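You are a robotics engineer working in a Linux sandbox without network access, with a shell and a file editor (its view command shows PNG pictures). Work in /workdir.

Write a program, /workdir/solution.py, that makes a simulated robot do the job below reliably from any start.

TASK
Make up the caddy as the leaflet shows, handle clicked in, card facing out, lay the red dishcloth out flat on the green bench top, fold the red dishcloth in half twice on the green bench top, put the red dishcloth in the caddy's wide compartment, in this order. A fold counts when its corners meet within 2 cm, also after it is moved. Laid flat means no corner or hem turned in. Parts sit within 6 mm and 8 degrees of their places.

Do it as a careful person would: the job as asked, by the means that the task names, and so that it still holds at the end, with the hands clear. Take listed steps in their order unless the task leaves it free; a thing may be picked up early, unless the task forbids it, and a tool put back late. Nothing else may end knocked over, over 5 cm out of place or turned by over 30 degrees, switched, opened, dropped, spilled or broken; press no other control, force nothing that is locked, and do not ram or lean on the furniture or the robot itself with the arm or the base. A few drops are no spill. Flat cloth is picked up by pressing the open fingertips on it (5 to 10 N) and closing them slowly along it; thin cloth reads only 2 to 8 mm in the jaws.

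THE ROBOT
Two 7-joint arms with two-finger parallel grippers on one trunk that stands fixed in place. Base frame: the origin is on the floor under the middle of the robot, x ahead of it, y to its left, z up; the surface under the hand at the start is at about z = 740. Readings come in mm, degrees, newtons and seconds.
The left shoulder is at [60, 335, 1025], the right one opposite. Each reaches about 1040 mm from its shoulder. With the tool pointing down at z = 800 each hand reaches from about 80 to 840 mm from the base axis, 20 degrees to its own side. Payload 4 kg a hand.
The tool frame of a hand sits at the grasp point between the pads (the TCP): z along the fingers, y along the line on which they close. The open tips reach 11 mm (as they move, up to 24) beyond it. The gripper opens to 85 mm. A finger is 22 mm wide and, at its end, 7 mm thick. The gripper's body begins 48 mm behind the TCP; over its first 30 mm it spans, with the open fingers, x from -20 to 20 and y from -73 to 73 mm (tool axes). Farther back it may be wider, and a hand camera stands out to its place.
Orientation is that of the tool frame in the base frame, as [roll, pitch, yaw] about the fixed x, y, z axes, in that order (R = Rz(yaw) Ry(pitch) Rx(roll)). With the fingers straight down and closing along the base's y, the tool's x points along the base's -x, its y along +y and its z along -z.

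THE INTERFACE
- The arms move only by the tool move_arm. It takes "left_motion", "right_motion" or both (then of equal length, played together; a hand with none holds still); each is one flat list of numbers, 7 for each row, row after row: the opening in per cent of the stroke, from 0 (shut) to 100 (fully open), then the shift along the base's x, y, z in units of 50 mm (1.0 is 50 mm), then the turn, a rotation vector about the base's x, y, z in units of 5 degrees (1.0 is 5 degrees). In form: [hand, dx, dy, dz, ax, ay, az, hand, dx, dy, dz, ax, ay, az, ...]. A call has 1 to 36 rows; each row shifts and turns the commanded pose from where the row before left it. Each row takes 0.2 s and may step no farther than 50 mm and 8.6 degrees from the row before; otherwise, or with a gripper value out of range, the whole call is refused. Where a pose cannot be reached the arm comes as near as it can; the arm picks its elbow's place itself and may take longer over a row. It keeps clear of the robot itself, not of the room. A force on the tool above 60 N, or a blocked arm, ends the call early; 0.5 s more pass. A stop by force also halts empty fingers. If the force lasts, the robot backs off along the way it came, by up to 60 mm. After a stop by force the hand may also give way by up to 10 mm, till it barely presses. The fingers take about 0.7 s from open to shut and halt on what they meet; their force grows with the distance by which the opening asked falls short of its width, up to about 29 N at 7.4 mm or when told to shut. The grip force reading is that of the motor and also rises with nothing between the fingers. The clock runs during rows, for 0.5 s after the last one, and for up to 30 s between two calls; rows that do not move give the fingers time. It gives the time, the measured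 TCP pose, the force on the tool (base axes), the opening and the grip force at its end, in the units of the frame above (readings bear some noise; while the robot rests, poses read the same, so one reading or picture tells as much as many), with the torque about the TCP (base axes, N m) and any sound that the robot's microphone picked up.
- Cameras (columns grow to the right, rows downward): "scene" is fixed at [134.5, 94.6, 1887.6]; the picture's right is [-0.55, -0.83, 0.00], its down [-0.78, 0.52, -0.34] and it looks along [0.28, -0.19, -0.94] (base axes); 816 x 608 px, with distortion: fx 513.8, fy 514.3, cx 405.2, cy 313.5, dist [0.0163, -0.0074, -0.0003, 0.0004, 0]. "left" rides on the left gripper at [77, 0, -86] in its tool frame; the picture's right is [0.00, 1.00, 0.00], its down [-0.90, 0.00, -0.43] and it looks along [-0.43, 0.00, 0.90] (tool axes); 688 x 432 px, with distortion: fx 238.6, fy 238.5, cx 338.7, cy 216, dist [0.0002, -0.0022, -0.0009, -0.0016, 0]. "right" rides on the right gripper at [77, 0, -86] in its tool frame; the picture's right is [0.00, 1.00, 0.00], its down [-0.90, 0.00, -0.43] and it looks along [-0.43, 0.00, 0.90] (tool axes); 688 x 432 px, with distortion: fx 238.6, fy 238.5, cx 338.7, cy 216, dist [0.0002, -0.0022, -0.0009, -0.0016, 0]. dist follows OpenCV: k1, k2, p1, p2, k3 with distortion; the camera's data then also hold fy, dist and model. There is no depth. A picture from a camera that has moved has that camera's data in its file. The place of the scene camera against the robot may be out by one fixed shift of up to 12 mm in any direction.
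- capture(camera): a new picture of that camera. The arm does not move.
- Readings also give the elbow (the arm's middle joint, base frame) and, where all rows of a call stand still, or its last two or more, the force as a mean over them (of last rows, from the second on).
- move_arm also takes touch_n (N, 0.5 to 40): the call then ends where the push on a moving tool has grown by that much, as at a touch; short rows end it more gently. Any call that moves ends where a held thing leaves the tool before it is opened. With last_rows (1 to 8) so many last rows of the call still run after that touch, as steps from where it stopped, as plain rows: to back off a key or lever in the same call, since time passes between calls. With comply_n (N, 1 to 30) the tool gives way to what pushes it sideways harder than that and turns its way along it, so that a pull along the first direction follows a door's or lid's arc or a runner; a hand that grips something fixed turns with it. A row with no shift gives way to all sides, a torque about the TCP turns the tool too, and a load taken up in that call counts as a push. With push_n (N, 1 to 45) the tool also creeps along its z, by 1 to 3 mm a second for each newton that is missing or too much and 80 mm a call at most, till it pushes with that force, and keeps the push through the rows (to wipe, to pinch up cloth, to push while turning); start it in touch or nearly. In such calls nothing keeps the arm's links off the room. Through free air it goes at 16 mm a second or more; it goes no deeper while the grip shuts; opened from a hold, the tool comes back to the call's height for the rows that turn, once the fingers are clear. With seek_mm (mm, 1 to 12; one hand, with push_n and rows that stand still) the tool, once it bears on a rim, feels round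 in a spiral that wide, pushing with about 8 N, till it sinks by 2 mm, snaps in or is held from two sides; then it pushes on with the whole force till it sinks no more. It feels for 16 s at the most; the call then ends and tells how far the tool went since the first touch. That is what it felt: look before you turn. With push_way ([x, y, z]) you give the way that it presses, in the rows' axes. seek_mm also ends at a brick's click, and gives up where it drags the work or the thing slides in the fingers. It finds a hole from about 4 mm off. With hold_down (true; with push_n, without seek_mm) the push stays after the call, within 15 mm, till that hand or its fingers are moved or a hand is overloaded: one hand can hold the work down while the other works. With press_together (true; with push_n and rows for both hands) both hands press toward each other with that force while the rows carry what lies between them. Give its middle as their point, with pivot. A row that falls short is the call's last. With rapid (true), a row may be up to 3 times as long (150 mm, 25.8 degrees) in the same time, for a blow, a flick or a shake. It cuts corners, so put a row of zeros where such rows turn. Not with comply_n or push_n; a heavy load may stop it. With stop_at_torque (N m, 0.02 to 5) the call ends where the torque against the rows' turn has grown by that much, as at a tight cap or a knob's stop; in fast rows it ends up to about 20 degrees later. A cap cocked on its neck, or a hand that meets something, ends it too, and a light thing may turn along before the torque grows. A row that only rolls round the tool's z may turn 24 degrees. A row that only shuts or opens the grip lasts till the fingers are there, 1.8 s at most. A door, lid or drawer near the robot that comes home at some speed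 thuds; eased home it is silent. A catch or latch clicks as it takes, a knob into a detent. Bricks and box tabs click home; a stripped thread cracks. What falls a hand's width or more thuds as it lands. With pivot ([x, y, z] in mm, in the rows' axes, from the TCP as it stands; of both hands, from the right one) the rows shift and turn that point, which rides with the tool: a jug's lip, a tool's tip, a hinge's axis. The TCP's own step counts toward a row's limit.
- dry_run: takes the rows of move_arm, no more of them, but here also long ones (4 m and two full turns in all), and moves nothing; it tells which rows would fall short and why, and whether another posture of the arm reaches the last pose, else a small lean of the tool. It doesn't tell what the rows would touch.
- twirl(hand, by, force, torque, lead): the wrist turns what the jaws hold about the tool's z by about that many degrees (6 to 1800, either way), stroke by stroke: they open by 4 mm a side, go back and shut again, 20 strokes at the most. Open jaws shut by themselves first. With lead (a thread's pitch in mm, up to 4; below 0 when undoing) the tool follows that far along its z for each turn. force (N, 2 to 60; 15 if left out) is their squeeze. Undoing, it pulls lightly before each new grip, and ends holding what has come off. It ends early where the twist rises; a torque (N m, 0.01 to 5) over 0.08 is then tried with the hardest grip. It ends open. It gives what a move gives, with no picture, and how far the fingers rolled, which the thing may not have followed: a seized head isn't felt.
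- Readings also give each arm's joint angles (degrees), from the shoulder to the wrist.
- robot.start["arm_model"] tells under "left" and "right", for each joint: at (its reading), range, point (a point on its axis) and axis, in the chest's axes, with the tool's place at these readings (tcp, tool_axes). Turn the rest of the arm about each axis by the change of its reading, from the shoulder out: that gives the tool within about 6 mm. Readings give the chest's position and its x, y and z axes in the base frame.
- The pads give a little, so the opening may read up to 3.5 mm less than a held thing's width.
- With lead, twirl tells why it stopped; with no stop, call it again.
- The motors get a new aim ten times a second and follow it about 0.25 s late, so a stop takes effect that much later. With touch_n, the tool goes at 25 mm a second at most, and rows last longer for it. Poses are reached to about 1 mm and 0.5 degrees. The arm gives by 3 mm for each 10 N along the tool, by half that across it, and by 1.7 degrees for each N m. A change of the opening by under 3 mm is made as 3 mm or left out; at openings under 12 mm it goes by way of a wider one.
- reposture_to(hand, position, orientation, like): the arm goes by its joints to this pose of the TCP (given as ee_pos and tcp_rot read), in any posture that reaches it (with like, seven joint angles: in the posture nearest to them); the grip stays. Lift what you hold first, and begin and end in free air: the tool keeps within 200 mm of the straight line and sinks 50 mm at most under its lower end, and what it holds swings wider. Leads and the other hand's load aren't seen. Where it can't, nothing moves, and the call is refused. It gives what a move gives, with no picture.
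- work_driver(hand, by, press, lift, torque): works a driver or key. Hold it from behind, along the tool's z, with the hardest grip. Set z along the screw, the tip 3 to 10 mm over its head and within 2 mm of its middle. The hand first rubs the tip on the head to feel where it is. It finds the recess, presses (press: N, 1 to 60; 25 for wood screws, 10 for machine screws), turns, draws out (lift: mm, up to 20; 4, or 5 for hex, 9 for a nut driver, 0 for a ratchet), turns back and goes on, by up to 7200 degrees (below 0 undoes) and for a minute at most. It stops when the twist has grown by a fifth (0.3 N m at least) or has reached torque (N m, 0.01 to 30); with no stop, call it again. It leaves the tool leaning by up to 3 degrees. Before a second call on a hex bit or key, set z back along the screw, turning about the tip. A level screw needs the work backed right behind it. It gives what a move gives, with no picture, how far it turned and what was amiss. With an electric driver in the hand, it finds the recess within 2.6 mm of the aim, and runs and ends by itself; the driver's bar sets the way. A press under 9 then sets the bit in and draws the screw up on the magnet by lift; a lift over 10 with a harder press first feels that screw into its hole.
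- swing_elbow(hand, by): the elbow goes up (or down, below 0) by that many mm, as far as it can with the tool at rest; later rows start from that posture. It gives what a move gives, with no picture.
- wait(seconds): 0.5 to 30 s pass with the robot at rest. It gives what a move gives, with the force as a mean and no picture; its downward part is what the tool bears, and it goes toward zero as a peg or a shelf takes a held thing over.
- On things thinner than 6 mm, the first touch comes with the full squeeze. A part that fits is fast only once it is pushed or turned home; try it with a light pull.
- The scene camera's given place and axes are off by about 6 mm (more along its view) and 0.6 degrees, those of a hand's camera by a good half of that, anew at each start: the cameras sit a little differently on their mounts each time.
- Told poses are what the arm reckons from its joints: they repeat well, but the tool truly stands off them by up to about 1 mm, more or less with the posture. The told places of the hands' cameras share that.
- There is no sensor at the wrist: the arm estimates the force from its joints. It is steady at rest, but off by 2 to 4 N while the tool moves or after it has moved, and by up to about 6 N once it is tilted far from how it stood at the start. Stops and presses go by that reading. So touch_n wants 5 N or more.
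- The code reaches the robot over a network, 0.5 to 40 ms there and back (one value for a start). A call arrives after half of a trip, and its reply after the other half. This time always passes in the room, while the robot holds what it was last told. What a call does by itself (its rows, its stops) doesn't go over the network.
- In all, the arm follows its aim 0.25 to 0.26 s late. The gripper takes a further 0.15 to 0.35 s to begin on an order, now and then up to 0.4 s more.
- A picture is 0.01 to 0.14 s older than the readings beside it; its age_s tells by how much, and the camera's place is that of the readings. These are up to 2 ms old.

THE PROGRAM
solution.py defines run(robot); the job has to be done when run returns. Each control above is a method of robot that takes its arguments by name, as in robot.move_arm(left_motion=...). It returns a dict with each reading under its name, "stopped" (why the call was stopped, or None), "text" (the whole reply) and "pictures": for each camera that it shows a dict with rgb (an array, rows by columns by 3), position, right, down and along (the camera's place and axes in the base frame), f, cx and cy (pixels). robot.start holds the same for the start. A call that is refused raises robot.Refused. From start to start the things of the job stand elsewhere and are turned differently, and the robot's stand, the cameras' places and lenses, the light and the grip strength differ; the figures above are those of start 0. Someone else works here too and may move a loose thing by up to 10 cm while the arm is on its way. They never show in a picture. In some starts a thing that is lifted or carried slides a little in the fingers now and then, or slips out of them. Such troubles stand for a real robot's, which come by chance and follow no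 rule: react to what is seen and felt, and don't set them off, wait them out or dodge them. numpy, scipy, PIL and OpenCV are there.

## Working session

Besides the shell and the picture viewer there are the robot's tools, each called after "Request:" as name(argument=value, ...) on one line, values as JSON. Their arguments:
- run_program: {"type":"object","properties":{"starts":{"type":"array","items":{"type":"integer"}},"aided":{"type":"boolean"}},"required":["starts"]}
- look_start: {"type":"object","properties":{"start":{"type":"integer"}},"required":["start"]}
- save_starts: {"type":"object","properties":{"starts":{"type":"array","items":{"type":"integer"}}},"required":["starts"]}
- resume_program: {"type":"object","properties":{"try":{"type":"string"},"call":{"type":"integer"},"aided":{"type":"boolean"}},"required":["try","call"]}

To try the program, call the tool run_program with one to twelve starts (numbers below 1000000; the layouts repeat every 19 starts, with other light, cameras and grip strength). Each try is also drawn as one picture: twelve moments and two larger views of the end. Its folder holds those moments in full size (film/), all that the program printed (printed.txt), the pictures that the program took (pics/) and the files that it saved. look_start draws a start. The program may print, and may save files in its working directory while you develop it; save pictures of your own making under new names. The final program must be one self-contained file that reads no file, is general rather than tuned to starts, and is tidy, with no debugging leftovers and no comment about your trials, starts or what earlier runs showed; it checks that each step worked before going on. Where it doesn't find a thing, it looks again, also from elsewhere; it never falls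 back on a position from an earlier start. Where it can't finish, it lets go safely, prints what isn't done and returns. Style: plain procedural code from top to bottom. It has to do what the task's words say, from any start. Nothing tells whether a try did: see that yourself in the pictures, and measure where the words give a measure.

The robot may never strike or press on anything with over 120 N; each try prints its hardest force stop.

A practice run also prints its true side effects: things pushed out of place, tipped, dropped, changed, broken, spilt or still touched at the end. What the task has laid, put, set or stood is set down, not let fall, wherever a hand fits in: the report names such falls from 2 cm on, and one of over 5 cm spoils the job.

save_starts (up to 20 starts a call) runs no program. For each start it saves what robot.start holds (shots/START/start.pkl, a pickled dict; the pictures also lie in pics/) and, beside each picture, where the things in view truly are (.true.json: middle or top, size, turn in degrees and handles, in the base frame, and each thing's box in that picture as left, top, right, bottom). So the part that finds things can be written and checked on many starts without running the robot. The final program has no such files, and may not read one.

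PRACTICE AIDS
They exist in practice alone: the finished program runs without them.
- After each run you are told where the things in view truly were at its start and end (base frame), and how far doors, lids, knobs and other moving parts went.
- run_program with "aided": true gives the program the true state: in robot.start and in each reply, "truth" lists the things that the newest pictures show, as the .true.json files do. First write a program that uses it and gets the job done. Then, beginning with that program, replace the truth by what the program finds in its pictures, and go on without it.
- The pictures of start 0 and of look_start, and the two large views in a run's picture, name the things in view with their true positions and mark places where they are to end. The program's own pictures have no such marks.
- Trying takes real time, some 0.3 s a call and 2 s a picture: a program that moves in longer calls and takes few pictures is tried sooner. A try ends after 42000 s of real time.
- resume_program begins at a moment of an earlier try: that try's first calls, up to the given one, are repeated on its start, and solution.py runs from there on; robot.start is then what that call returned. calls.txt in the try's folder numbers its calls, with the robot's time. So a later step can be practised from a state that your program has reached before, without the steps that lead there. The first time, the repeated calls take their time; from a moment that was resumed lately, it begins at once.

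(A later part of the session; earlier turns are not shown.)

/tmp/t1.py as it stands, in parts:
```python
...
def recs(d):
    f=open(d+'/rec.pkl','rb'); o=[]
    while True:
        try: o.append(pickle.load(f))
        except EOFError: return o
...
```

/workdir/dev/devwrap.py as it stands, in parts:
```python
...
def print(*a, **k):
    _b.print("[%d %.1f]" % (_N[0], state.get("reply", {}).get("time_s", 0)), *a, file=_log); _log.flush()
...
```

View /workdir/pics/a.png

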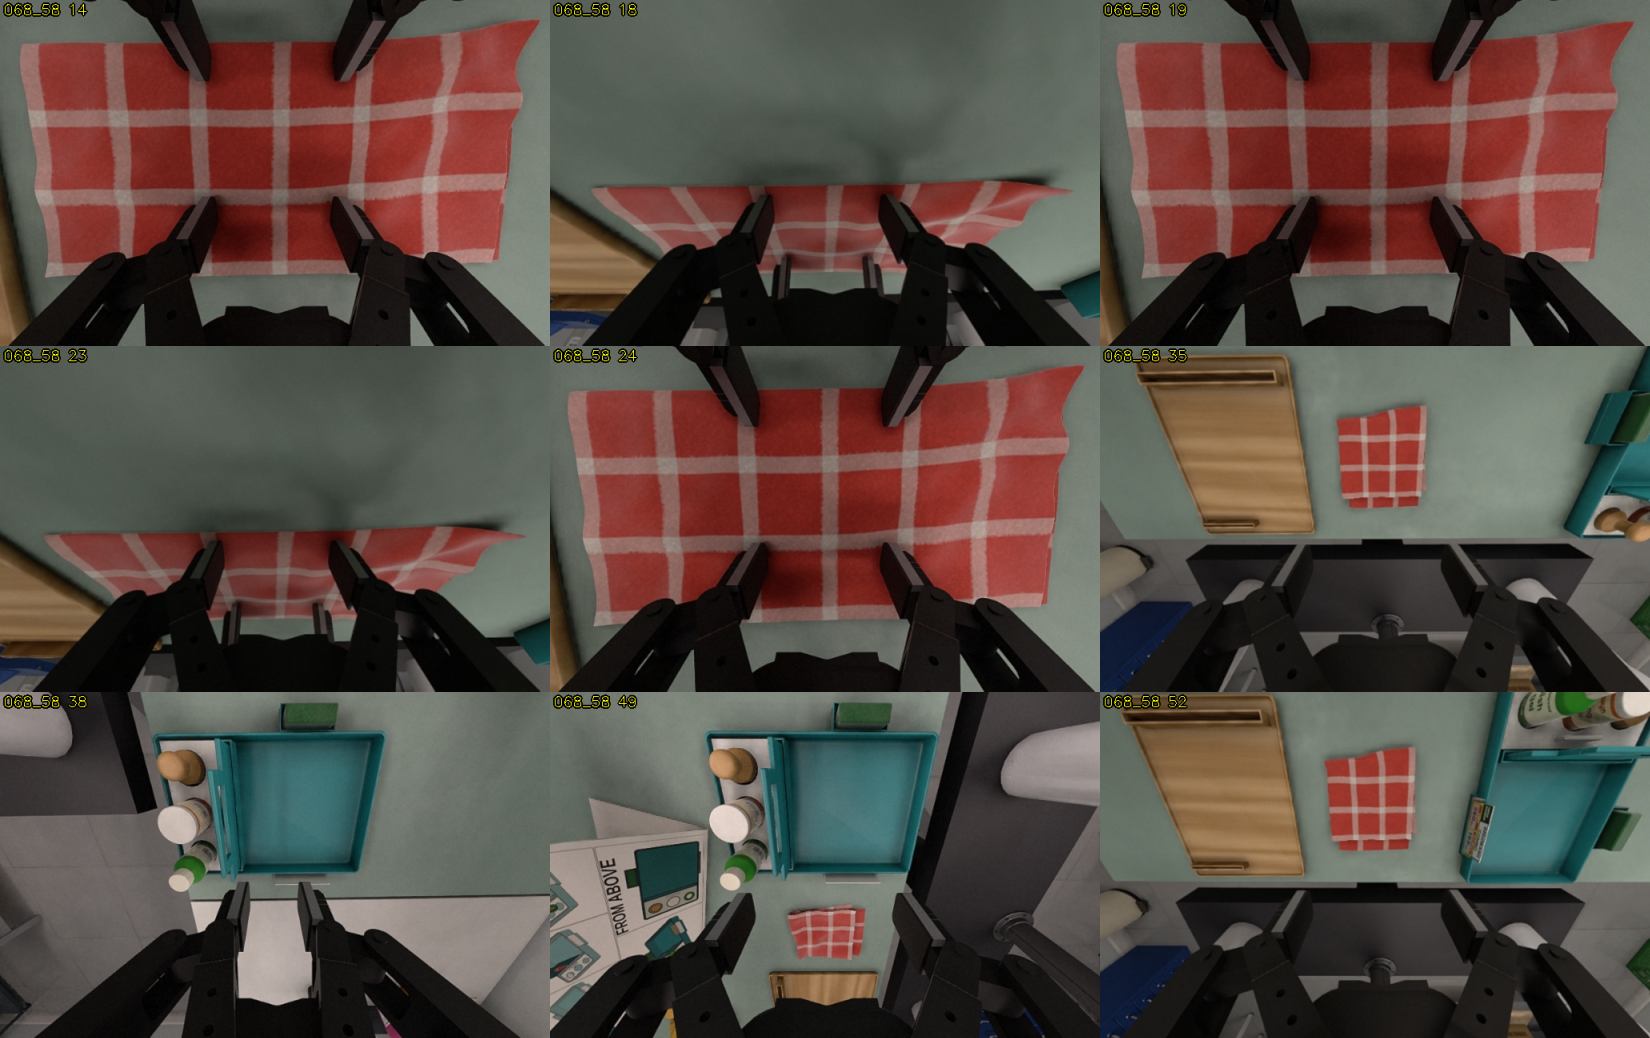

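```bash
cd /workdir; cat > /tmp/w.py <<'E'
import sys,glob; sys.path.insert(0,'/workdir')
from dev.viz import *
np.set_printoptions(precision=1,suppress=True,linewidth=200)
for run in sys.argv[1:]:
  for d in sorted(glob.glob('/workdir/runs/%s_start*'%run)):
    R=recs(d)
    for k,r in enumerate(R):
        if r['call']=='move_arm' and 'press_on' in r['who'] or (r['call']=='move_arm' and 'pinch' in r['who'] and r['kw'].get('push_n') and 'slide_fingers' not in r['who']):
            if not r['kw'].get('push_n') or not ({'fold_second','dev_main'}&set(r['who'])) or {'stow','fold_first','lay_out_flat'}&set(r['who']): continue
            nxt=[q for q in R[k+1:k+5] if 'slide_fingers' in q['who']]
            if not nxt: continue
            F=lambda q,h: np.array(q[h+'_wrist_force'])
            print(d[-11:],r['n'],'F',F(r,'left'),F(r,'right'),'z %.1f %.1f'%(r['left_ee_pos'][2],r['right_ee_pos'][2]),'|',' ; '.join('%s w %.1f %.1f z %.1f %.1f dy %+.1f %+.1f t %.1f'%((q['stopped'] or '')[:28],q['left_width'],q['right_width'],q['left_ee_pos'][2],q['right_ee_pos'][2],q['left_ee_pos'][1]-r['left_ee_pos'][1],q['right_ee_pos'][1]-r['right_ee_pos'][1],q['time_s']-r['time_s']) for q in nxt))
E
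python /tmp/w.py 042 044 058 060 061 068 | cut -c1-250; which gcc cc g++; python -c "import numba" ; python -c "import mujoco"
```

```text
042_start31 299 F [ 1.5 -0.2  3.6] [ 1.8 -1.4  7.8] z 759.7 758.9 |  w 5.1 6.5 z 766.9 767.9 dy +0.3 +0.5 t 4.9
042_start33 327 F [-0.3 -2.5  4.3] [-0.3 -1.6  6.3] z 758.9 759.7 |  w 4.0 3.6 z 767.2 768.3 dy +0.0 +0.5 t 5.0
042_start33 456 F [-1.1 -1.   4.5] [-2.2 -0.5  7.3] z 758.8 759.9 |  w 4.0 4.0 z 767.2 768.5 dy -0.9 +1.0 t 4.9
042_start34 258 F [-0.8  1.2  5.3] [ 0.6 -3.2  7.5] z 759.0 759.0 |  w 8.4 4.0 z 767.2 767.6 dy +0.1 +1.6 t 4.9
042_start35 269 F [0.8 2.4 5.6] [-1.8 -0.5  6.1] z 758.4 759.5 |  w 8.3 4.4 z 767.0 767.7 dy -0.9 +0.8 t 4.9
042_start36 274 F [-0.4  0.6  4.7] [-0.2  2.1  2. ] z 758.4 756.7 |  w 3.9 5.5 z 767.1 768.2 dy -0.7 +2.0 t 4.9
042_start37 259 F [1.7 1.  4.5] [-0.3  1.2  5.5] z 759.3 759.4 |  w 3.5 3.8 z 767.6 767.5 dy +0.1 +0.7 t 4.9
042_start38 288 F [-1.   2.1  7.3] [-2.5  0.6  5.4] z 758.8 759.0 |  w 4.0 4.0 z 767.5 768.5 dy +0.5 +1.6 t 5.0
042_start39 289 F [ 0.4 -0.6  2.8] [ 0.4 -2.6  6.7] z 758.5 759.4 |  w 3.6 6.5 z 767.0 767.8 dy +0.5 +1.2 t 4.9
042_start40 293 F [ 0.9 -1.1  2.9] [-0.7 -1.3  5.3] z 758.7 760.0 |  w 4.9 4.9 z 766.7 768.5 dy +0.2 +1.1 t 4.9
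042_start41 266 F [0.2 0.9 4.3] [-0.6  0.7  3.8] z 758.8 759.3 |  w 4.3 3.5 z 766.7 767.6 dy -0.9 +0.5 t 5.0
042_start42 251 F [-0.9 -0.8  4.3] [-0.8  0.4  3.5] z 759.1 759.4 |  w 5.1 4.1 z 767.2 767.6 dy +0.1 +1.2 t 4.9
044_start55 259 F [-0.5  1.1  5.1] [0.5 0.2 5.2] z 758.2 759.6 |  w 4.1 4.3 z 766.5 767.7 dy -0.8 +1.0 t 4.9
044_start56 236 F [-0.8 -0.2  6.7] [-0.2 -2.3  7.5] z 757.8 759.1 |  w 4.0 4.8 z 766.8 767.6 dy +0.1 +1.0 t 5.0
044_start56 374 F [-1.   0.5  7.2] [ 0.7 -1.7  6.6] z 757.9 759.0 |  w 3.6 4.4 z 766.4 767.6 dy -0.3 +0.6 t 4.9
044_start58 256 F [ 1.9 -0.7  2.6] [-1.9 -1.1  5.4] z 759.3 759.9 |  w 6.1 4.0 z 767.7 768.1 dy -0.1 +1.2 t 4.9
044_start58 354 F [ 1.7 -0.2  2.5] [-1.  -1.2  6.8] z 759.4 759.8 |  w 5.1 7.2 z 767.6 769.5 dy -0.4 -0.1 t 4.9
044_start58 542 F [-1.7 -0.2  2.3] [-1.6 -2.9  6. ] z 759.1 759.6 |  w 3.2 2.9 z 767.2 768.0 dy -0.1 +1.2 t 4.9
044_start58 658 F [ 1.2 -1.6  2.2] [-2.4 -0.5  4.6] z 759.5 759.9 |  w 4.0 4.8 z 767.2 768.4 dy -0.8 +0.6 t 4.9
044_start59 276 F [-0.4 -0.3  7.6] [-1.1 -1.   5.9] z 758.4 759.6 |  w 4.0 4.8 z 767.2 768.1 dy -0.7 +0.6 t 4.9
044_start61 255 F [0.8 2.7 3.2] [-2.5 -1.7  8.3] z 758.7 759.6 |  w 3.6 4.0 z 767.1 768.0 dy +0.1 +0.7 t 4.9
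044_start62 292 F [-0.1 -0.5  7.1] [-1.7 -1.2  2.9] z 757.9 759.2 |  w 5.2 4.5 z 766.7 767.9 dy +0.1 +1.1 t 4.9
044_start63 268 F [ 1.  -1.   7.2] [-1.  -1.3  5. ] z 758.3 758.5 | stopped in row 3 (right hand w 58.3 51.1 z 762.4 764.1 dy -0.3 +1.9 t 1.5
044_start63 273 F [ 1.5 -0.5  2.5] [-1.2  0.5 -1.4] z 756.4 783.9 |  w 4.0 2.9 z 767.1 783.9 dy -0.1 +0.0 t 4.9
044_start63 327 F [ 0.5 -0.7 -1.2] [-0.2  0.   1.7] z 1000.2 776.4 |  w 60.8 3.6 z 1000.2 771.5 dy +0.1 +0.6 t 4.3
044_start63 538 F [ 2.1 -0.9  2.7] [-2.4 -1.   5.7] z 758.4 759.6 |  w 4.3 11.5 z 766.9 768.2 dy -0.4 +0.6 t 4.9
044_start63 638 F [ 1.7 -1.7  1. ] [ 0.7 -0.1  3.1] z 758.2 760.8 | stopped in row 3 (left hand) w 62.3 51.1 z 761.2 764.5 dy -1.1 -0.4 t 1.5
044_start63 643 F [ 3.1 -0.8  2. ] [-2.5 -0.7  6. ] z 756.5 756.9 |  w 10.1 10.8 z 766.9 767.7 dy -2.3 +0.7 t 5.1
044_start63 753 F [1.1 0.2 2.9] [-0.8 -1.2  5.9] z 758.8 758.8 |  w 4.3 11.5 z 767.2 767.3 dy +0.4 +1.1 t 4.9
044_start63 873 F [ 1.8 -1.8  3.3] [-1.3  0.1  5. ] z 759.0 759.4 | stopped in row 3 (right hand w 50.8 68.0 z 763.8 762.9 dy -1.2 -0.5 t 1.5
044_start63 878 F [2.1 3.4 5.4] [-1.2 -1.2  6.4] z 756.5 757.4 |  w 6.5 5.0 z 767.1 767.8 dy -0.4 -0.7 t 5.7
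044_start64 362 F [ 0.3 -0.2  6.4] [0.2 0.  5. ] z 758.3 759.1 |  w 4.4 4.4 z 767.0 767.1 dy -0.2 +0.6 t 5.0
044_start64 536 F [1.1 2.5 4.9] [0.5 0.9 2.8] z 758.7 759.6 |  w 6.4 12.7 z 767.2 767.4 dy -0.5 +0.6 t 5.3
044_start64 824 F [1.1 1.1 5.6] [-0.7  0.8  5.9] z 758.5 757.6 |  w 4.0 6.0 z 766.9 766.3 dy +0.0 +1.4 t 5.1
044_start66 291 F [-0.9  1.3  5.4] [-1.6 -0.7  5.8] z 758.5 759.4 |  w 5.1 4.5 z 767.2 768.0 dy +0.4 +0.7 t 5.0
044_start66 391 F [-1.   1.2  6.3] [-0.8 -1.5  7.8] z 758.4 759.6 |  w 3.5 4.5 z 766.9 768.4 dy -0.2 +1.7 t 5.0
044_start66 514 F [ 0.2 -1.2  4.4] [-0.2 -1.8  6.6] z 758.8 759.6 |  w 3.5 4.8 z 767.4 768.1 dy +0.6 +1.2 t 4.9
058_start58 7 F [ 1.4 -0.6  5.2] [-0.9 -1.1  6.2] z 760.1 760.8 |  w 4.8 6.5 z 767.3 768.4 dy +0.3 -0.5 t 4.7
060_start58 7 F [ 0.5 -1.   5.4] [-0.6  0.1  5.3] z 759.7 761.3 |  w 4.8 3.6 z 767.3 768.6 dy -0.8 -0.3 t 5.2
061_start58 7 F [1.3 0.6 5.1] [-1.1 -1.   7. ] z 761.0 762.2 |  w 10.1 8.4 z 767.6 769.3 dy +0.1 +2.1 t 4.5
068_start58 22 F [-0.6  1.7  6.3] [-2.2 -1.5  4.5] z 759.4 760.1 | stopped in row 2 (left hand) w 62.9 61.9 z 762.8 762.8 dy -1.4 +0.1 t 1.5 ;  w 9.1 12.7 z 767.9 767.7 dy -3.1 +0.0 t 5.4which: no gcc in (/usr/local/sbin:/usr/local/bin:/usr/sbin:/usr/bin:/sbin:/bin)
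which: no cc in (/usr/local/sbin:/usr/local/bin:/usr/sbin:/usr/bin:/sbin:/bin)
which: no g++ in (/usr/local/sbin:/usr/local/bin:/usr/sbin:/usr/bin:/sbin:/bin)
Traceback (most recent call last):
  File "<string>", line 1, in <module>
    import numba
ModuleNotFoundError: No module named 'numba'
```

```bash
cd /workdir; cat src/g_cloth.py
```

```text
# ---------------------------------------------------------------- handling the cloth

def view_cloth(hand="left", z=1045.0):
    """The cloth as a hand sees it from above; looks again where it is not wholly in the picture."""
    set_opening(hand, 85)
    rest(other(hand))
    for rise in (0, 20, 70, 70):
        cloth = see_cloth(look(hand, [*state["cloth"], BENCH_Z], z + rise, 180), state["cloth"])
        SHOW(cloth)  #D
        state["cloth"] = state["middle"] if cloth is None else (cloth["outline"].min(0) + cloth["outline"].max(0)) / 2
        if cloth is not None and (cloth["whole"] or rise == 70):
            return cloth
    raise Trouble("the dishcloth is not to be seen")


def slide_fingers(hands, opening, drift=None, **options):
    """Opens or shuts the fingers slowly; the hands drift by a level step or sway in their places."""
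    count = max(1, int(abs(state["opening"][hands[0]] - opening) / 4))
    plan = {}
    for hand in hands:
        sway = 0.75 * tool_axes(here(hand))[:2, 1]
        steps = [sway * (-1) ** i * (1 + (i > 0)) if drift is None else np.asarray(drift) / count for i in range(count)]
        plan[hand] = [row(hand, here(hand), shifted(here(hand), step), w)
                      for step, w in zip(steps, np.linspace(state["opening"][hand], opening, count + 1)[1:])]
        plan[hand] += [row(hand, here(hand), here(hand), opening)] * 2
        set_opening(hand, opening)
        state["holds"].pop(hand, None)
    while plan[hands[0]]:
        stopped = play(plan, **options)["stopped"] or ""
        done = int(stopped.split()[3]) if stopped.startswith("stopped in row") and "left the tool" in stopped else count + 2
        plan = {hand: rows[done:] for hand, rows in plan.items()}


def touch_pose(hand, place, yaw, lean=(0.0, 0.0)):
    """The pose that sets both fingertips on a place; far off or close by, the tool leans across its closing line."""
    p = pose(place, BENCH_Z + TIP, yaw, lean)
    way = heading(yaw) * np.sign(heading(yaw) @ (p[:2] - SHOULDER[hand][:2]))
    for _ in range(22):
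        p[4:] += way * (1 if stretch_of(hand, p) > 705 else -1 if cramped(hand, p) else 0)
    return shifted(p, -18 * tool_axes(p)[:2, 2])


def is_clear(place, along):
    """Whether open fingers that close along a way at a place stand clear of the caddy and the tray."""
    reach = 14 + 30 * abs(along[1])
    return state["caddy"][1] + 135 + reach < place[1] < state["tray edge"] - reach


def approach(spots):
    """Paths that bring hands to just over their poses, from their own sides, and an idle hand out of the way."""
    paths = {}
    for hand in HANDS:
        up = within_reach(hand, at_height(here(hand), max(here(hand)[2], 930)))
        if hand in spots:
            p = spots[hand]
            aside = shifted(at_height(p, 950), 110 * SIDE_OF[hand] * LEFTWARD)
            paths[hand] = [up, within_reach(hand, aside), within_reach(hand, at_height(p, 870)), shifted(p, dz=24)]
        elif hand not in state["holds"]:
            paths[hand] = [up] + [rest_pose(hand)] * 3
    return paths


def press_on(spots, opening, press):
    """Sets the open fingertips down on the cloth and presses."""
    move_both({h: [shifted(p, dz=4 - (opening - 42) / 4.5)] for h, p in spots.items()}, speed=25, touch_n=10)
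    play({h: [row(h, here(h), here(h))] * 3 for h in spots}, push_n=press)


def come_over(spots, opening):
    for hand in spots:
        set_opening(hand, opening)
    if any(cramped(h, p) for h, p in spots.items()) or not can_follow(approach(spots)):
        raise Setback("the arms do not reach that part of the dishcloth")
    move_both(approach(spots))


def close_and_lift(hands, press, drift=None):
    """Closes the pressed fingertips along the cloth and lifts a little; gives those hands that hold it."""
    slide_fingers(hands, 0, drift, push_n=press)
    print("pinch", [(h, here(h), width(h)) for h in hands]); TC()  #D
    move_both({h: [shifted(here(h), dz=22)] for h in hands}, speed=60)
    print("   lifted", [width(h) for h in hands])  #D
    holding = [hand for hand in hands if width(hand) > 1.6]
    state["holds"].update(dict.fromkeys(holding, 0.5))
    return holding


def pinch(spots, opening=42.0, press=7.0, drift=None):
    """Pinches the cloth up from the bench; a hand that misses tries again, wider and harder."""
    come_over(spots, opening)
    for extra in (0, 1, 2):
        if extra:
            grip(list(spots), opening + 6 * extra)
        press_on(spots, opening + 6 * extra, press + extra)
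        holding = close_and_lift(list(spots), press + extra, drift)
        spots = {hand: p for hand, p in spots.items() if hand not in holding}
        if not spots:
            return
    raise Slipped("the fingers get no hold of the dishcloth")


def pinch_doubled(spots, offset, way, opening=71.5):
    """Takes both layers of doubled cloth by its middle line; the lower one lies offset at the near, right hand.

    The layers rise alike only if the fingers stand evenly about both their middles, so the hands are set by sight.
    """
    aims = {"left": 0 * way, "right": way * np.clip(0.66 * offset @ way, -2.7, 2.7)}
    spots = {hand: shifted(p, aims[hand]) for hand, p in spots.items()}
    come_over(spots, opening)
    for last in (False, False, False, True):
        press_on(spots, opening, 6)
        misses = {hand: off_centre(take(hand), here(hand), way) + aims[hand] for hand in HANDS}
        print("centre", [(here(h), width(h), misses[h]) for h in HANDS], offset)  #D
        if last or max(map(np.linalg.norm, misses.values())) < 0.7:
            break
        spots = {hand: shifted(p, misses[hand] + way * ((here(hand) - p)[:2] @ way)) for hand, p in spots.items()}
        move_both({hand: [shifted(here(hand), dz=12), shifted(p, dz=8)] for hand, p in spots.items()}, speed=50)
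    TC()  #D
    if len(close_and_lift(HANDS, 6)) < 2:
        raise Slipped("the fingers get no hold of the doubled dishcloth")


def release(hands, opening=32.0):
    """Opens the fingers just over the bench so that the pinched lip falls forward, and draws them out from under it."""
    opening_paths, leaving_paths = {}, {}
    for hand in hands:
        set_opening(hand, opening)
        state["holds"].pop(hand, None)
        slope = max(0, -tool_axes(here(hand))[0, 2])
        opening_paths[hand] = [shifted(here(hand), d * AHEAD, d - 2 + 2 * d * slope) for d in (2, 4, 6)]
        clear = shifted(opening_paths[hand][-1], (5 + 45 * slope) * AHEAD, 50 * (1 - slope))
        leaving_paths[hand] = [within_reach(hand, clear), within_reach(hand, pose(clear, 930, clear[3], clear[4:] * [0, 1]))]
    move_both(opening_paths, speed=18)
    move_both(leaving_paths, speed=150)


def spread(way):
    """Undoes both pinches on the bench: the rear fingers hold the cloth while the front ones draw the ridge flat."""
    play({h: [row(h, here(h), here(h))] * 7 for h in HANDS}, push_n=8)
    slide_fingers(HANDS, 50, 25 * way, push_n=9)
    move_both({h: [shifted(here(h), 18 * way)] for h in HANDS}, speed=30, push_n=6)
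    move_both({h: [shifted(here(h), dz=100)] for h in HANDS}, speed=150)


def put_cloth_down():
    """Lowers whatever the hands still hold of the cloth onto the free part of the bench, and lets go."""
    holding = [hand for hand in HANDS if hand in state["holds"]]
    state["holds"].clear()
    for hand in HANDS:
        if hand not in holding:
            set_opening(hand, 60)
            withdraw(hand)
    if holding:
        middle = np.mean([here(hand)[:2] for hand in holding], 0)
        shift = state["middle"] + [50, 0] - middle
        over = {h: at_height(shifted(here(h), shift), max(here(h)[2], 900)) for h in holding}
        with suppress(Setback):
            move_both({h: [within_reach(h, p), within_reach(h, at_height(p, 790))] for h, p in over.items()})
            release(holding, 50)
        state["cloth"] = state["middle"]
    for hand in holding:
        set_opening(hand, 60)
        withdraw(hand)


# ---------------------------------------------------------------- carrying the cloth in both hands

def toe_in(span, yaws):
    """How far the fingers of two hands lean together when close; most where a camera lies between them."""
    return 0 if span >= 180 else 5 if span >= 150 or yaws["left"] - yaws["right"] > 90 else max(11, (148 - span) / 3.5)


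def abreast(middle, span, z, yaws, lean=0.0, line=LEFTWARD):
    """Poses of both hands a span apart along a line, with their fingers leaning ahead."""
    return {hand: within_reach(hand, pose(middle + side * span / 2 * line, z, yaws[hand],
                                          lean * AHEAD - side * toe_in(span, yaws) * line))
            for hand, side in SIDE_OF.items()}


def as_paths(stations):
    return {hand: [station[hand] for station in stations] for hand in HANDS}


def hand_span():
    return np.linalg.norm((here("left") - here("right"))[:2])


def lane():
    """How far to the left the cloth is laid down."""
    return np.clip(0, state["middle"][1] - 70, state["middle"][1] + 70)


def lifting(holds, yaws, top):
    """The stations on which two hands lift the cloth and turn to stand abreast over the middle of the lane."""
    middle, line = (holds["left"] + holds["right"])[:2] / 2, (holds["left"] - holds["right"])[:2]
    return [abreast(middle + share * ([state["middle"][0], lane()] - middle), np.linalg.norm(line), 860 + share * (top - 860),
                    {hand: holds[hand][3] + share * (yaws[hand] - holds[hand][3]) for hand in HANDS},
                    line=heading(angle_of(line) + share * wrap(90 - angle_of(line))))
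            for share in np.linspace(0, 1, 4)]


def laying(path, span, yaws):
    """The stations along a path, each of whose points is a way behind the front edge, y, a height and a lean."""
    return [abreast(np.array([state["front"] + x, y]), span, z, yaws, lean) for x, y, z, lean in path]


def drawing_in(length, y, end, lean=-45.0):
    """The path on which doubled cloth is drawn in over the bench's front edge, so that no hem lands on its tip.

    The fingers point back along the cloth, since a bend at their tips shifts the layers against each other.
    """
    low = BENCH_Z + 15 + TIP * heading(lean)[0]
    return [(-32, y, 795 + length, 0), (-30, y, 722 + length, -8), (32, y, 688 + length, 0.8 * lean),
            (145, y, low + 7, lean), (end, y, low, lean)]


def spreading_out(way, top, end=272):
    """The path on which cloth is laid down by its hem; going ahead, it is drawn in over the bench's front edge."""
    if way[0] > 0:
        path = (-32, top, 0), (-32, 955, 0), (70, 872, 5), (200, 810, 15), (end - 10, 803, 20), (end, 790, 20), (end, 767, 0)
    else:
        path = (355, 1008, 0), (295, 975, 0), (98, 805, -20), (88, 790, -20), (88, 767, 0)
    return [(x, lane(), z, lean) for x, z, lean in path]


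def plan_carry(places, turns, path, lean=0.0):
    """The poses at which to pinch two places and the yaws at which to lay them down along a path, if the arms can."""
    line = places["left"] - places["right"]
    span = np.linalg.norm(line)
    for left_yaw, right_yaw in ((270, 90), (270, 270), (90, 90), (90, 270))[:3 + (span > 225)]:
        yaws, spots = {"left": left_yaw, "right": right_yaw}, {}
        for hand, side in SIDE_OF.items():
            wanted, easy = yaws[hand] + turns[hand], easy_yaw(hand, places[hand])
            yaw = np.clip(wanted, easy - 158, easy + 158)
            toe = side * toe_in(span, yaws) * unit(line)
            p = touch_pose(hand, places[hand], yaw, lean * left_of(-unit(line)) - toe)
            if abs(yaw - wanted) < 15 and not cramped(hand, p):
                spots[hand] = p
        if len(spots) == 2:
            coming, going = approach(spots), as_paths(lifting(spots, yaws, path[0][2]) + laying(path, span, yaws))
            if can_follow({hand: coming[hand] + going[hand] for hand in HANDS}):
                return spots, yaws
    return None


def plan_across(right, left, insets, path, lean=0.0):
    """The plan for carrying the cloth by a line across it, pinched so far in from the line's ends."""
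    along = unit(left - right)
    places = {"right": right + insets[0] * along, "left": left - insets[1] * along}
    return plan_carry(places, dict.fromkeys(HANDS, wrap(angle_of(along) - 90)), path, lean)


def carry(yaws, path, longest=0.0):
    """Lets the cloth hang from both hands, draws it taut up to a longest span, and lays it down along a path."""
    top = path[0][2]
    move_both(as_paths(lifting({hand: here(hand) for hand in HANDS}, yaws, top)), speed=180)
    span = longest or hand_span() - 2
    if longest > hand_span() + 12:
        taut = abreast(np.array([state["middle"][0], lane()]), longest, top, yaws)
        if move_both(as_paths([taut]), speed=25, touch_n=7)["stopped"]:
            span = hand_span() - 8
        print("stretch", longest, hand_span(), force("left"), force("right"))  #D
    stations = laying(path, span, yaws)
    move_both(as_paths(stations[:1]), speed=180)
    print("hangs", [(here(h), width(h)) for h in HANDS]); TC()  #D
    move_both(as_paths(stations[1:]), speed=140)
    print("laid", [(here(h), width(h)) for h in HANDS]); TC()  #D


# ---------------------------------------------------------------- laying the cloth out

def lay_by_hem(cloth, last_way):
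    """Takes the best hem, other than the one held last, near both its ends and lays the cloth out; gives the way."""
    choices = [(hem["worth"] + 25 * way[0] - 10 * (hem["into"] @ way) + 60 * min(0, hem["into"] @ last_way), hem, way)
               for hem in hems_of(cloth) for way in (AHEAD, -AHEAD)
               if hem["into"] @ way < 0.45 and all(is_clear(p["place"], p["into"]) for p in hem["pinches"])]
    for worth, hem, way in sorted(choices, key=lambda choice: -choice[0]):
        print("hem", [(p["place"], p["corner"]) for p in hem["pinches"]], "len %d worth %d" % (hem["length"], worth), way)  #D
        pinches = dict(zip(HANDS, hem["pinches"][::-int(way[0])]))
        path = spreading_out(way, 1020 if hem["length"] > SIDE - 45 else 1080)
        plan = plan_carry({hand: pinches[hand]["place"] for hand in HANDS},
                          {hand: wrap(angle_of(pinches[hand]["into"]) - angle_of(-way)) for hand in HANDS}, path)
        if plan:
            pinch(plan[0])
            carry(plan[1], path, hem["length"] + 2)
            spread(way)
            return way
    return None


def trail(cloth, place, along, opening):
    """Lets the cloth hang by a place and draws it to one side, so that its lowest corner trails; gives the hand."""
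    hand = "left" if place[1] > 0 else "right"
    way = SIDE_OF[hand] * LEFTWARD
    turn = angle_of(-way) - angle_of(tip_of(cloth, place - cloth["middle"])["inward"])
    start, end = state["middle"] - 160 * way, state["middle"] + 215 * way
    yaw, last = min(((y, y + turn + k) for y in angle_of(along) + 90 + np.arange(-540, 541, 180) for k in (-360, 0, 360)),
                    key=lambda yaws: abs(yaws[1] - yaws[0]) + abs(yaws[1] - 180 - 90 * SIDE_OF[hand]) / 2 + 100 * sum(
                        twist_of(hand, pose(xy, 0, y)) for xy, y in ((place, yaws[0]), (start, yaws[1]), (end, yaws[1]))))
    print("trail", hand, place, yaw, last)  #D
    pinch({hand: touch_pose(hand, place, yaw)}, opening)
    travel(hand, shifted(here(hand), dz=200), pose(start, 1165, last))
    TC()  #D
    travel(hand, pose(state["middle"] + 80 * way, 960, last), pose(end, 860, last), speed=180)
    return hand


def open_out(cloth, place, along, opening=42.0):
    """Trails the cloth from one hand, takes it near its tail with the other, and lays it down stretched between them.

    Where the tail is too short for that, the cloth is left lying with its tail drawn out.
    """
    hand = trail(cloth, place, along, opening)
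    free, way = other(hand), SIDE_OF[hand] * LEFTWARD
    set_opening(free, 85)
    tail = state["middle"] - 60 * way
    cloth = see_cloth(look(free, [*tail, BENCH_Z], 970, 180), tail)
    SHOW(cloth)  #D
    if cloth is None:
        raise Slipped("the dishcloth is not where it was drawn to")
    held = here(hand)[:3] + TIP * tool_axes(here(hand))[:, 2]
    beside = [c for c in cloth["corners"] if 235 < np.linalg.norm(held - [*c["tip"], BENCH_Z]) < SIDE and free_hem(cloth, c)[0] > 60]
    if beside:
        place, along = place_by_corner(cloth, beside[0])
    else:
        place, along = place_by_tail(cloth, tip_of(cloth, -way)["tip"])
    if np.linalg.norm(place - held[:2]) < 170 or not is_clear(place, along):
        print("no trail")  #D
        travel(hand, at_height(shifted(here(hand), -20 * way), 790))
        return release([hand], 50)
    print("second", len(beside), place, along, np.linalg.norm(held - [*place, BENCH_Z]))  #D
    pinch({free: touch_pose(free, place, nearest_yaw(free, place, angle_of(along) + 90, near=180 + 90 * SIDE_OF[free]))})
    turn = wrap(90 - angle_of(here("left") - here("right")))
    yaws = {h: np.clip(here(h)[3] + turn, 180 - 55 * side - 150, 180 - 55 * side + 150) for h, side in SIDE_OF.items()}
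    carry(yaws, spreading_out(AHEAD, 1100, 295), min(np.linalg.norm(held - [*place, BENCH_Z]) + 10, 320))
    release(HANDS, 50)


def turn_over(cloth):
    """Lays the cloth on its other face, with a deep flap on top that falls open when it is next lifted."""
    middle, way, size = rectangle_of(cloth, AHEAD)
    line = middle - (size[0] / 2 - 95) * way
    ticks = section(cloth, line, left_of(way))[0]
    path = drawing_in(170, lane(), 260)
    plan = plan_across(line + ticks[0] * left_of(way), line + ticks[-1] * left_of(way), (16, 16), path)
    if plan:
        print("turn over")  #D
        pinch(plan[0])
        carry(plan[1], path)
        release(HANDS)


def clear_places(cloth):
    """The places by the cloth's corners that a hand is free to pinch, or else one on the side towards the free bench."""
    places = [place_by_corner(cloth, corner) for corner in cloth["corners"] + [tip_of(cloth)]]
    return [p for p in places if is_clear(*p)] or [place_by_corner(cloth, tip_of(cloth, state["middle"] - cloth["middle"]))]


def lay_out_flat():
    """Works on the cloth until it is seen to lie flat; gives that view. A narrow pinch takes one layer of several."""
    way, best, stale = np.zeros(2), 0.0, 0
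    for _ in range(ROUNDS):
        cloth = view_cloth()
        if lies_flat(cloth):
            return cloth
        share = cloth["area"] / SIDE ** 2
        best, stale = (share, 0) if share > best + 0.03 else (best, stale + 1)
        try:
            if is_pack(cloth) and stale % 3 < 2 and is_clear(*place_on_top(cloth)):
                print("unfold")  #D
                way = AHEAD
                open_out(cloth, *place_on_top(cloth), opening=34)
            elif stale > 2 and share > 0.85:
                way, best = AHEAD, 0.0
                turn_over(cloth)
            else:
                way = None if stale > 2 else lay_by_hem(cloth, way)
                if way is None:
                    way, best = AHEAD, 0.0 if stale > 2 else best
                    places = clear_places(cloth)
                    open_out(cloth, *places[stale % len(places)])
            state["cloth"] = np.array([state["middle"][0] + 10, lane()])
        except Setback as setback:
            print("SETBACK", setback)  #D
            way = np.zeros(2)
            put_cloth_down()
    raise Trouble("the dishcloth does not come to lie flat")


# ---------------------------------------------------------------- folding and stowing

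def check_folded(cloth, breadth, leeway):
    """Makes sure that the cloth is a rectangle of half its length and this breadth, with no layer jutting out."""
    size = rectangle_of(cloth, AHEAD)[2]
    print("FOLDED", size, "%.2f" % (cloth["area"] / (SIDE / 2 * breadth)), "jut %.1f" % jut_of(cloth)); TC()  #D
    if max(jut_of(cloth), size[0] - SIDE / 2 - 3, size[1] - breadth - 7) > leeway or cloth["area"] < 0.43 * SIDE * breadth:
        raise Setback("the dishcloth's corners do not meet")
    return cloth


def plan_fold(line, insets, path):
    plan = plan_across(*line, insets, path)
    if not plan:
        raise Setback("the arms do not reach the dishcloth's middle line")
    return plan


def fold(yaws, path):
    """Lays cloth that is held by its middle line down in half, with the fold ahead; gives the view of it."""
    carry(yaws, path)
    release(HANDS)
    state["cloth"] = np.array([state["front"] + path[-1][0] - 60, path[-1][1]])
    return view_cloth(z=1000)


def fold_first(cloth):
    path = drawing_in(117, lane(), max(195, 480 - state["front"]))
    spots, yaws = plan_fold(fold_line(cloth, AHEAD), (16, 16), path)
    pinch(spots)
    return check_folded(fold(yaws, path), SIDE, 18)


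def fold_second(cloth, leeway):
    line, path = fold_line(cloth, -LEFTWARD), drawing_in(105, 40, max(180, 440 - state["front"]), -32)
    spots, yaws = plan_fold(line, (48, 15), path)
    pinch_doubled(spots, *layer_offset(cloth, *line))
    return check_folded(fold(yaws, path), SIDE / 2, leeway)


def stow(cloth):
    """Draws the caddy up to the folded cloth, takes the cloth by its fold and draws it in over the caddy's rim.

    The near fingers stay on the flat of the cloth while the far ones push all its layers up against them.
    """
    rest("left")
    bring_caddy(np.array([state["front"] + 165, cloth["outline"][:, 1].min() - 200, -180]), BY_POCKET, state["caddy"][:2])
    cloth = check_folded(view_cloth(z=1000), SIDE / 2, 22)
    middle, way, _ = rectangle_of(cloth, AHEAD)
    lip = middle + (section(cloth, middle, way)[0][-1] - 20) * way
    ticks = section(cloth, lip - 20 * way, left_of(way))[0]
    x, y = on(state["caddy"], (155, 0)) - [state["front"], 0]
    path = [(x - 35, lane(), 925, 0), (x - 35, y, 925, 0), (x - 35, y, 868, 0), (x + 15, y, 832, 0), (x + 65, y, 787, 0), (x + 132, y, 778, 0)]
    plan = plan_across(lip + ticks[0] * left_of(way), lip + ticks[-1] * left_of(way), (20, 20), path, -5)
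    if not plan:
        raise Setback("the arms do not reach the dishcloth's fold")
    pinch(plan[0], opening=72, press=6, drift=-35 * way)
    carry(plan[1], path)
    release(HANDS)
    state["cloth"] = on(state["caddy"], (60, 0))
    cloth = check_folded(view_cloth("right", 980), SIDE / 2, 18)
    if np.abs(cloth["outline"] - on(state["caddy"], (50, 0))).max() > 112:
        raise Setback("the dishcloth does not lie within the wide compartment")


def clear_caddy():
    """Takes the cloth out of the caddy, if it lies there, and stands the caddy aside."""
    cloth = view_cloth("right")
    middle = on(state["caddy"], (60, 0))
    places = np.argwhere(cv2.erode(cloth["mask"], disc(25)))[:, ::-1] + cloth["origin"]
    distances = np.linalg.norm(places - middle, axis=1)
    if np.any(distances < 55):
        pinch({"right": shifted(touch_pose("right", places[distances.argmin()], 180), dz=10)}, 36)
        travel("right", at_height(here("right"), 1170))
        put_cloth_down()
    park_caddy()


def fold_and_stow_cloth():
    """Lays the cloth out, folds it twice and stows it; where a step goes wrong, begins anew with laying it out."""
    stowing = False
    for attempt in range(ATTEMPTS):
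        try:
            if stowing:
                clear_caddy()
            stowing = False
            state["step"] = 1
            cloth = lay_out_flat()
            print("FLAT"); TC()  #D
            state["step"] = 2
            cloth = fold_second(fold_first(cloth), 15 + attempt)
            state["step"], stowing = 3, True
            return stow(cloth)
        except Setback as setback:
            print("SETBACK", setback)  #D
            put_cloth_down()
    raise Trouble("the dishcloth does not stay folded")


# ---------------------------------------------------------------- the job

def let_go_safely():
    """Sets down whatever is held and takes the hands clear, as far as the arms allow."""
    try:
        if state["step"] == 0 and "left" in state["holds"]:
            set_back(*state["taken"])
        put_cloth_down()
    except (Trouble, state["robot"].Refused):
        grip(HANDS, 85)


def run(robot):
    state.clear()
    state.update(robot=robot, step=0, holds={}, mount={hand: np.zeros(6) for hand in HANDS},
                 opening={hand: 85.0 for hand in HANDS})
    note(robot.start)
    try:
        make_up_caddy()
        fold_and_stow_cloth()
        print("Done: the caddy is made up and the folded dishcloth lies in its wide compartment.")
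    except (Trouble, robot.Refused) as trouble:
        let_go_safely()
        print(f"Stopped, as {trouble}. Not done: {'; '.join(STEPS[state['step']:])}.")
```

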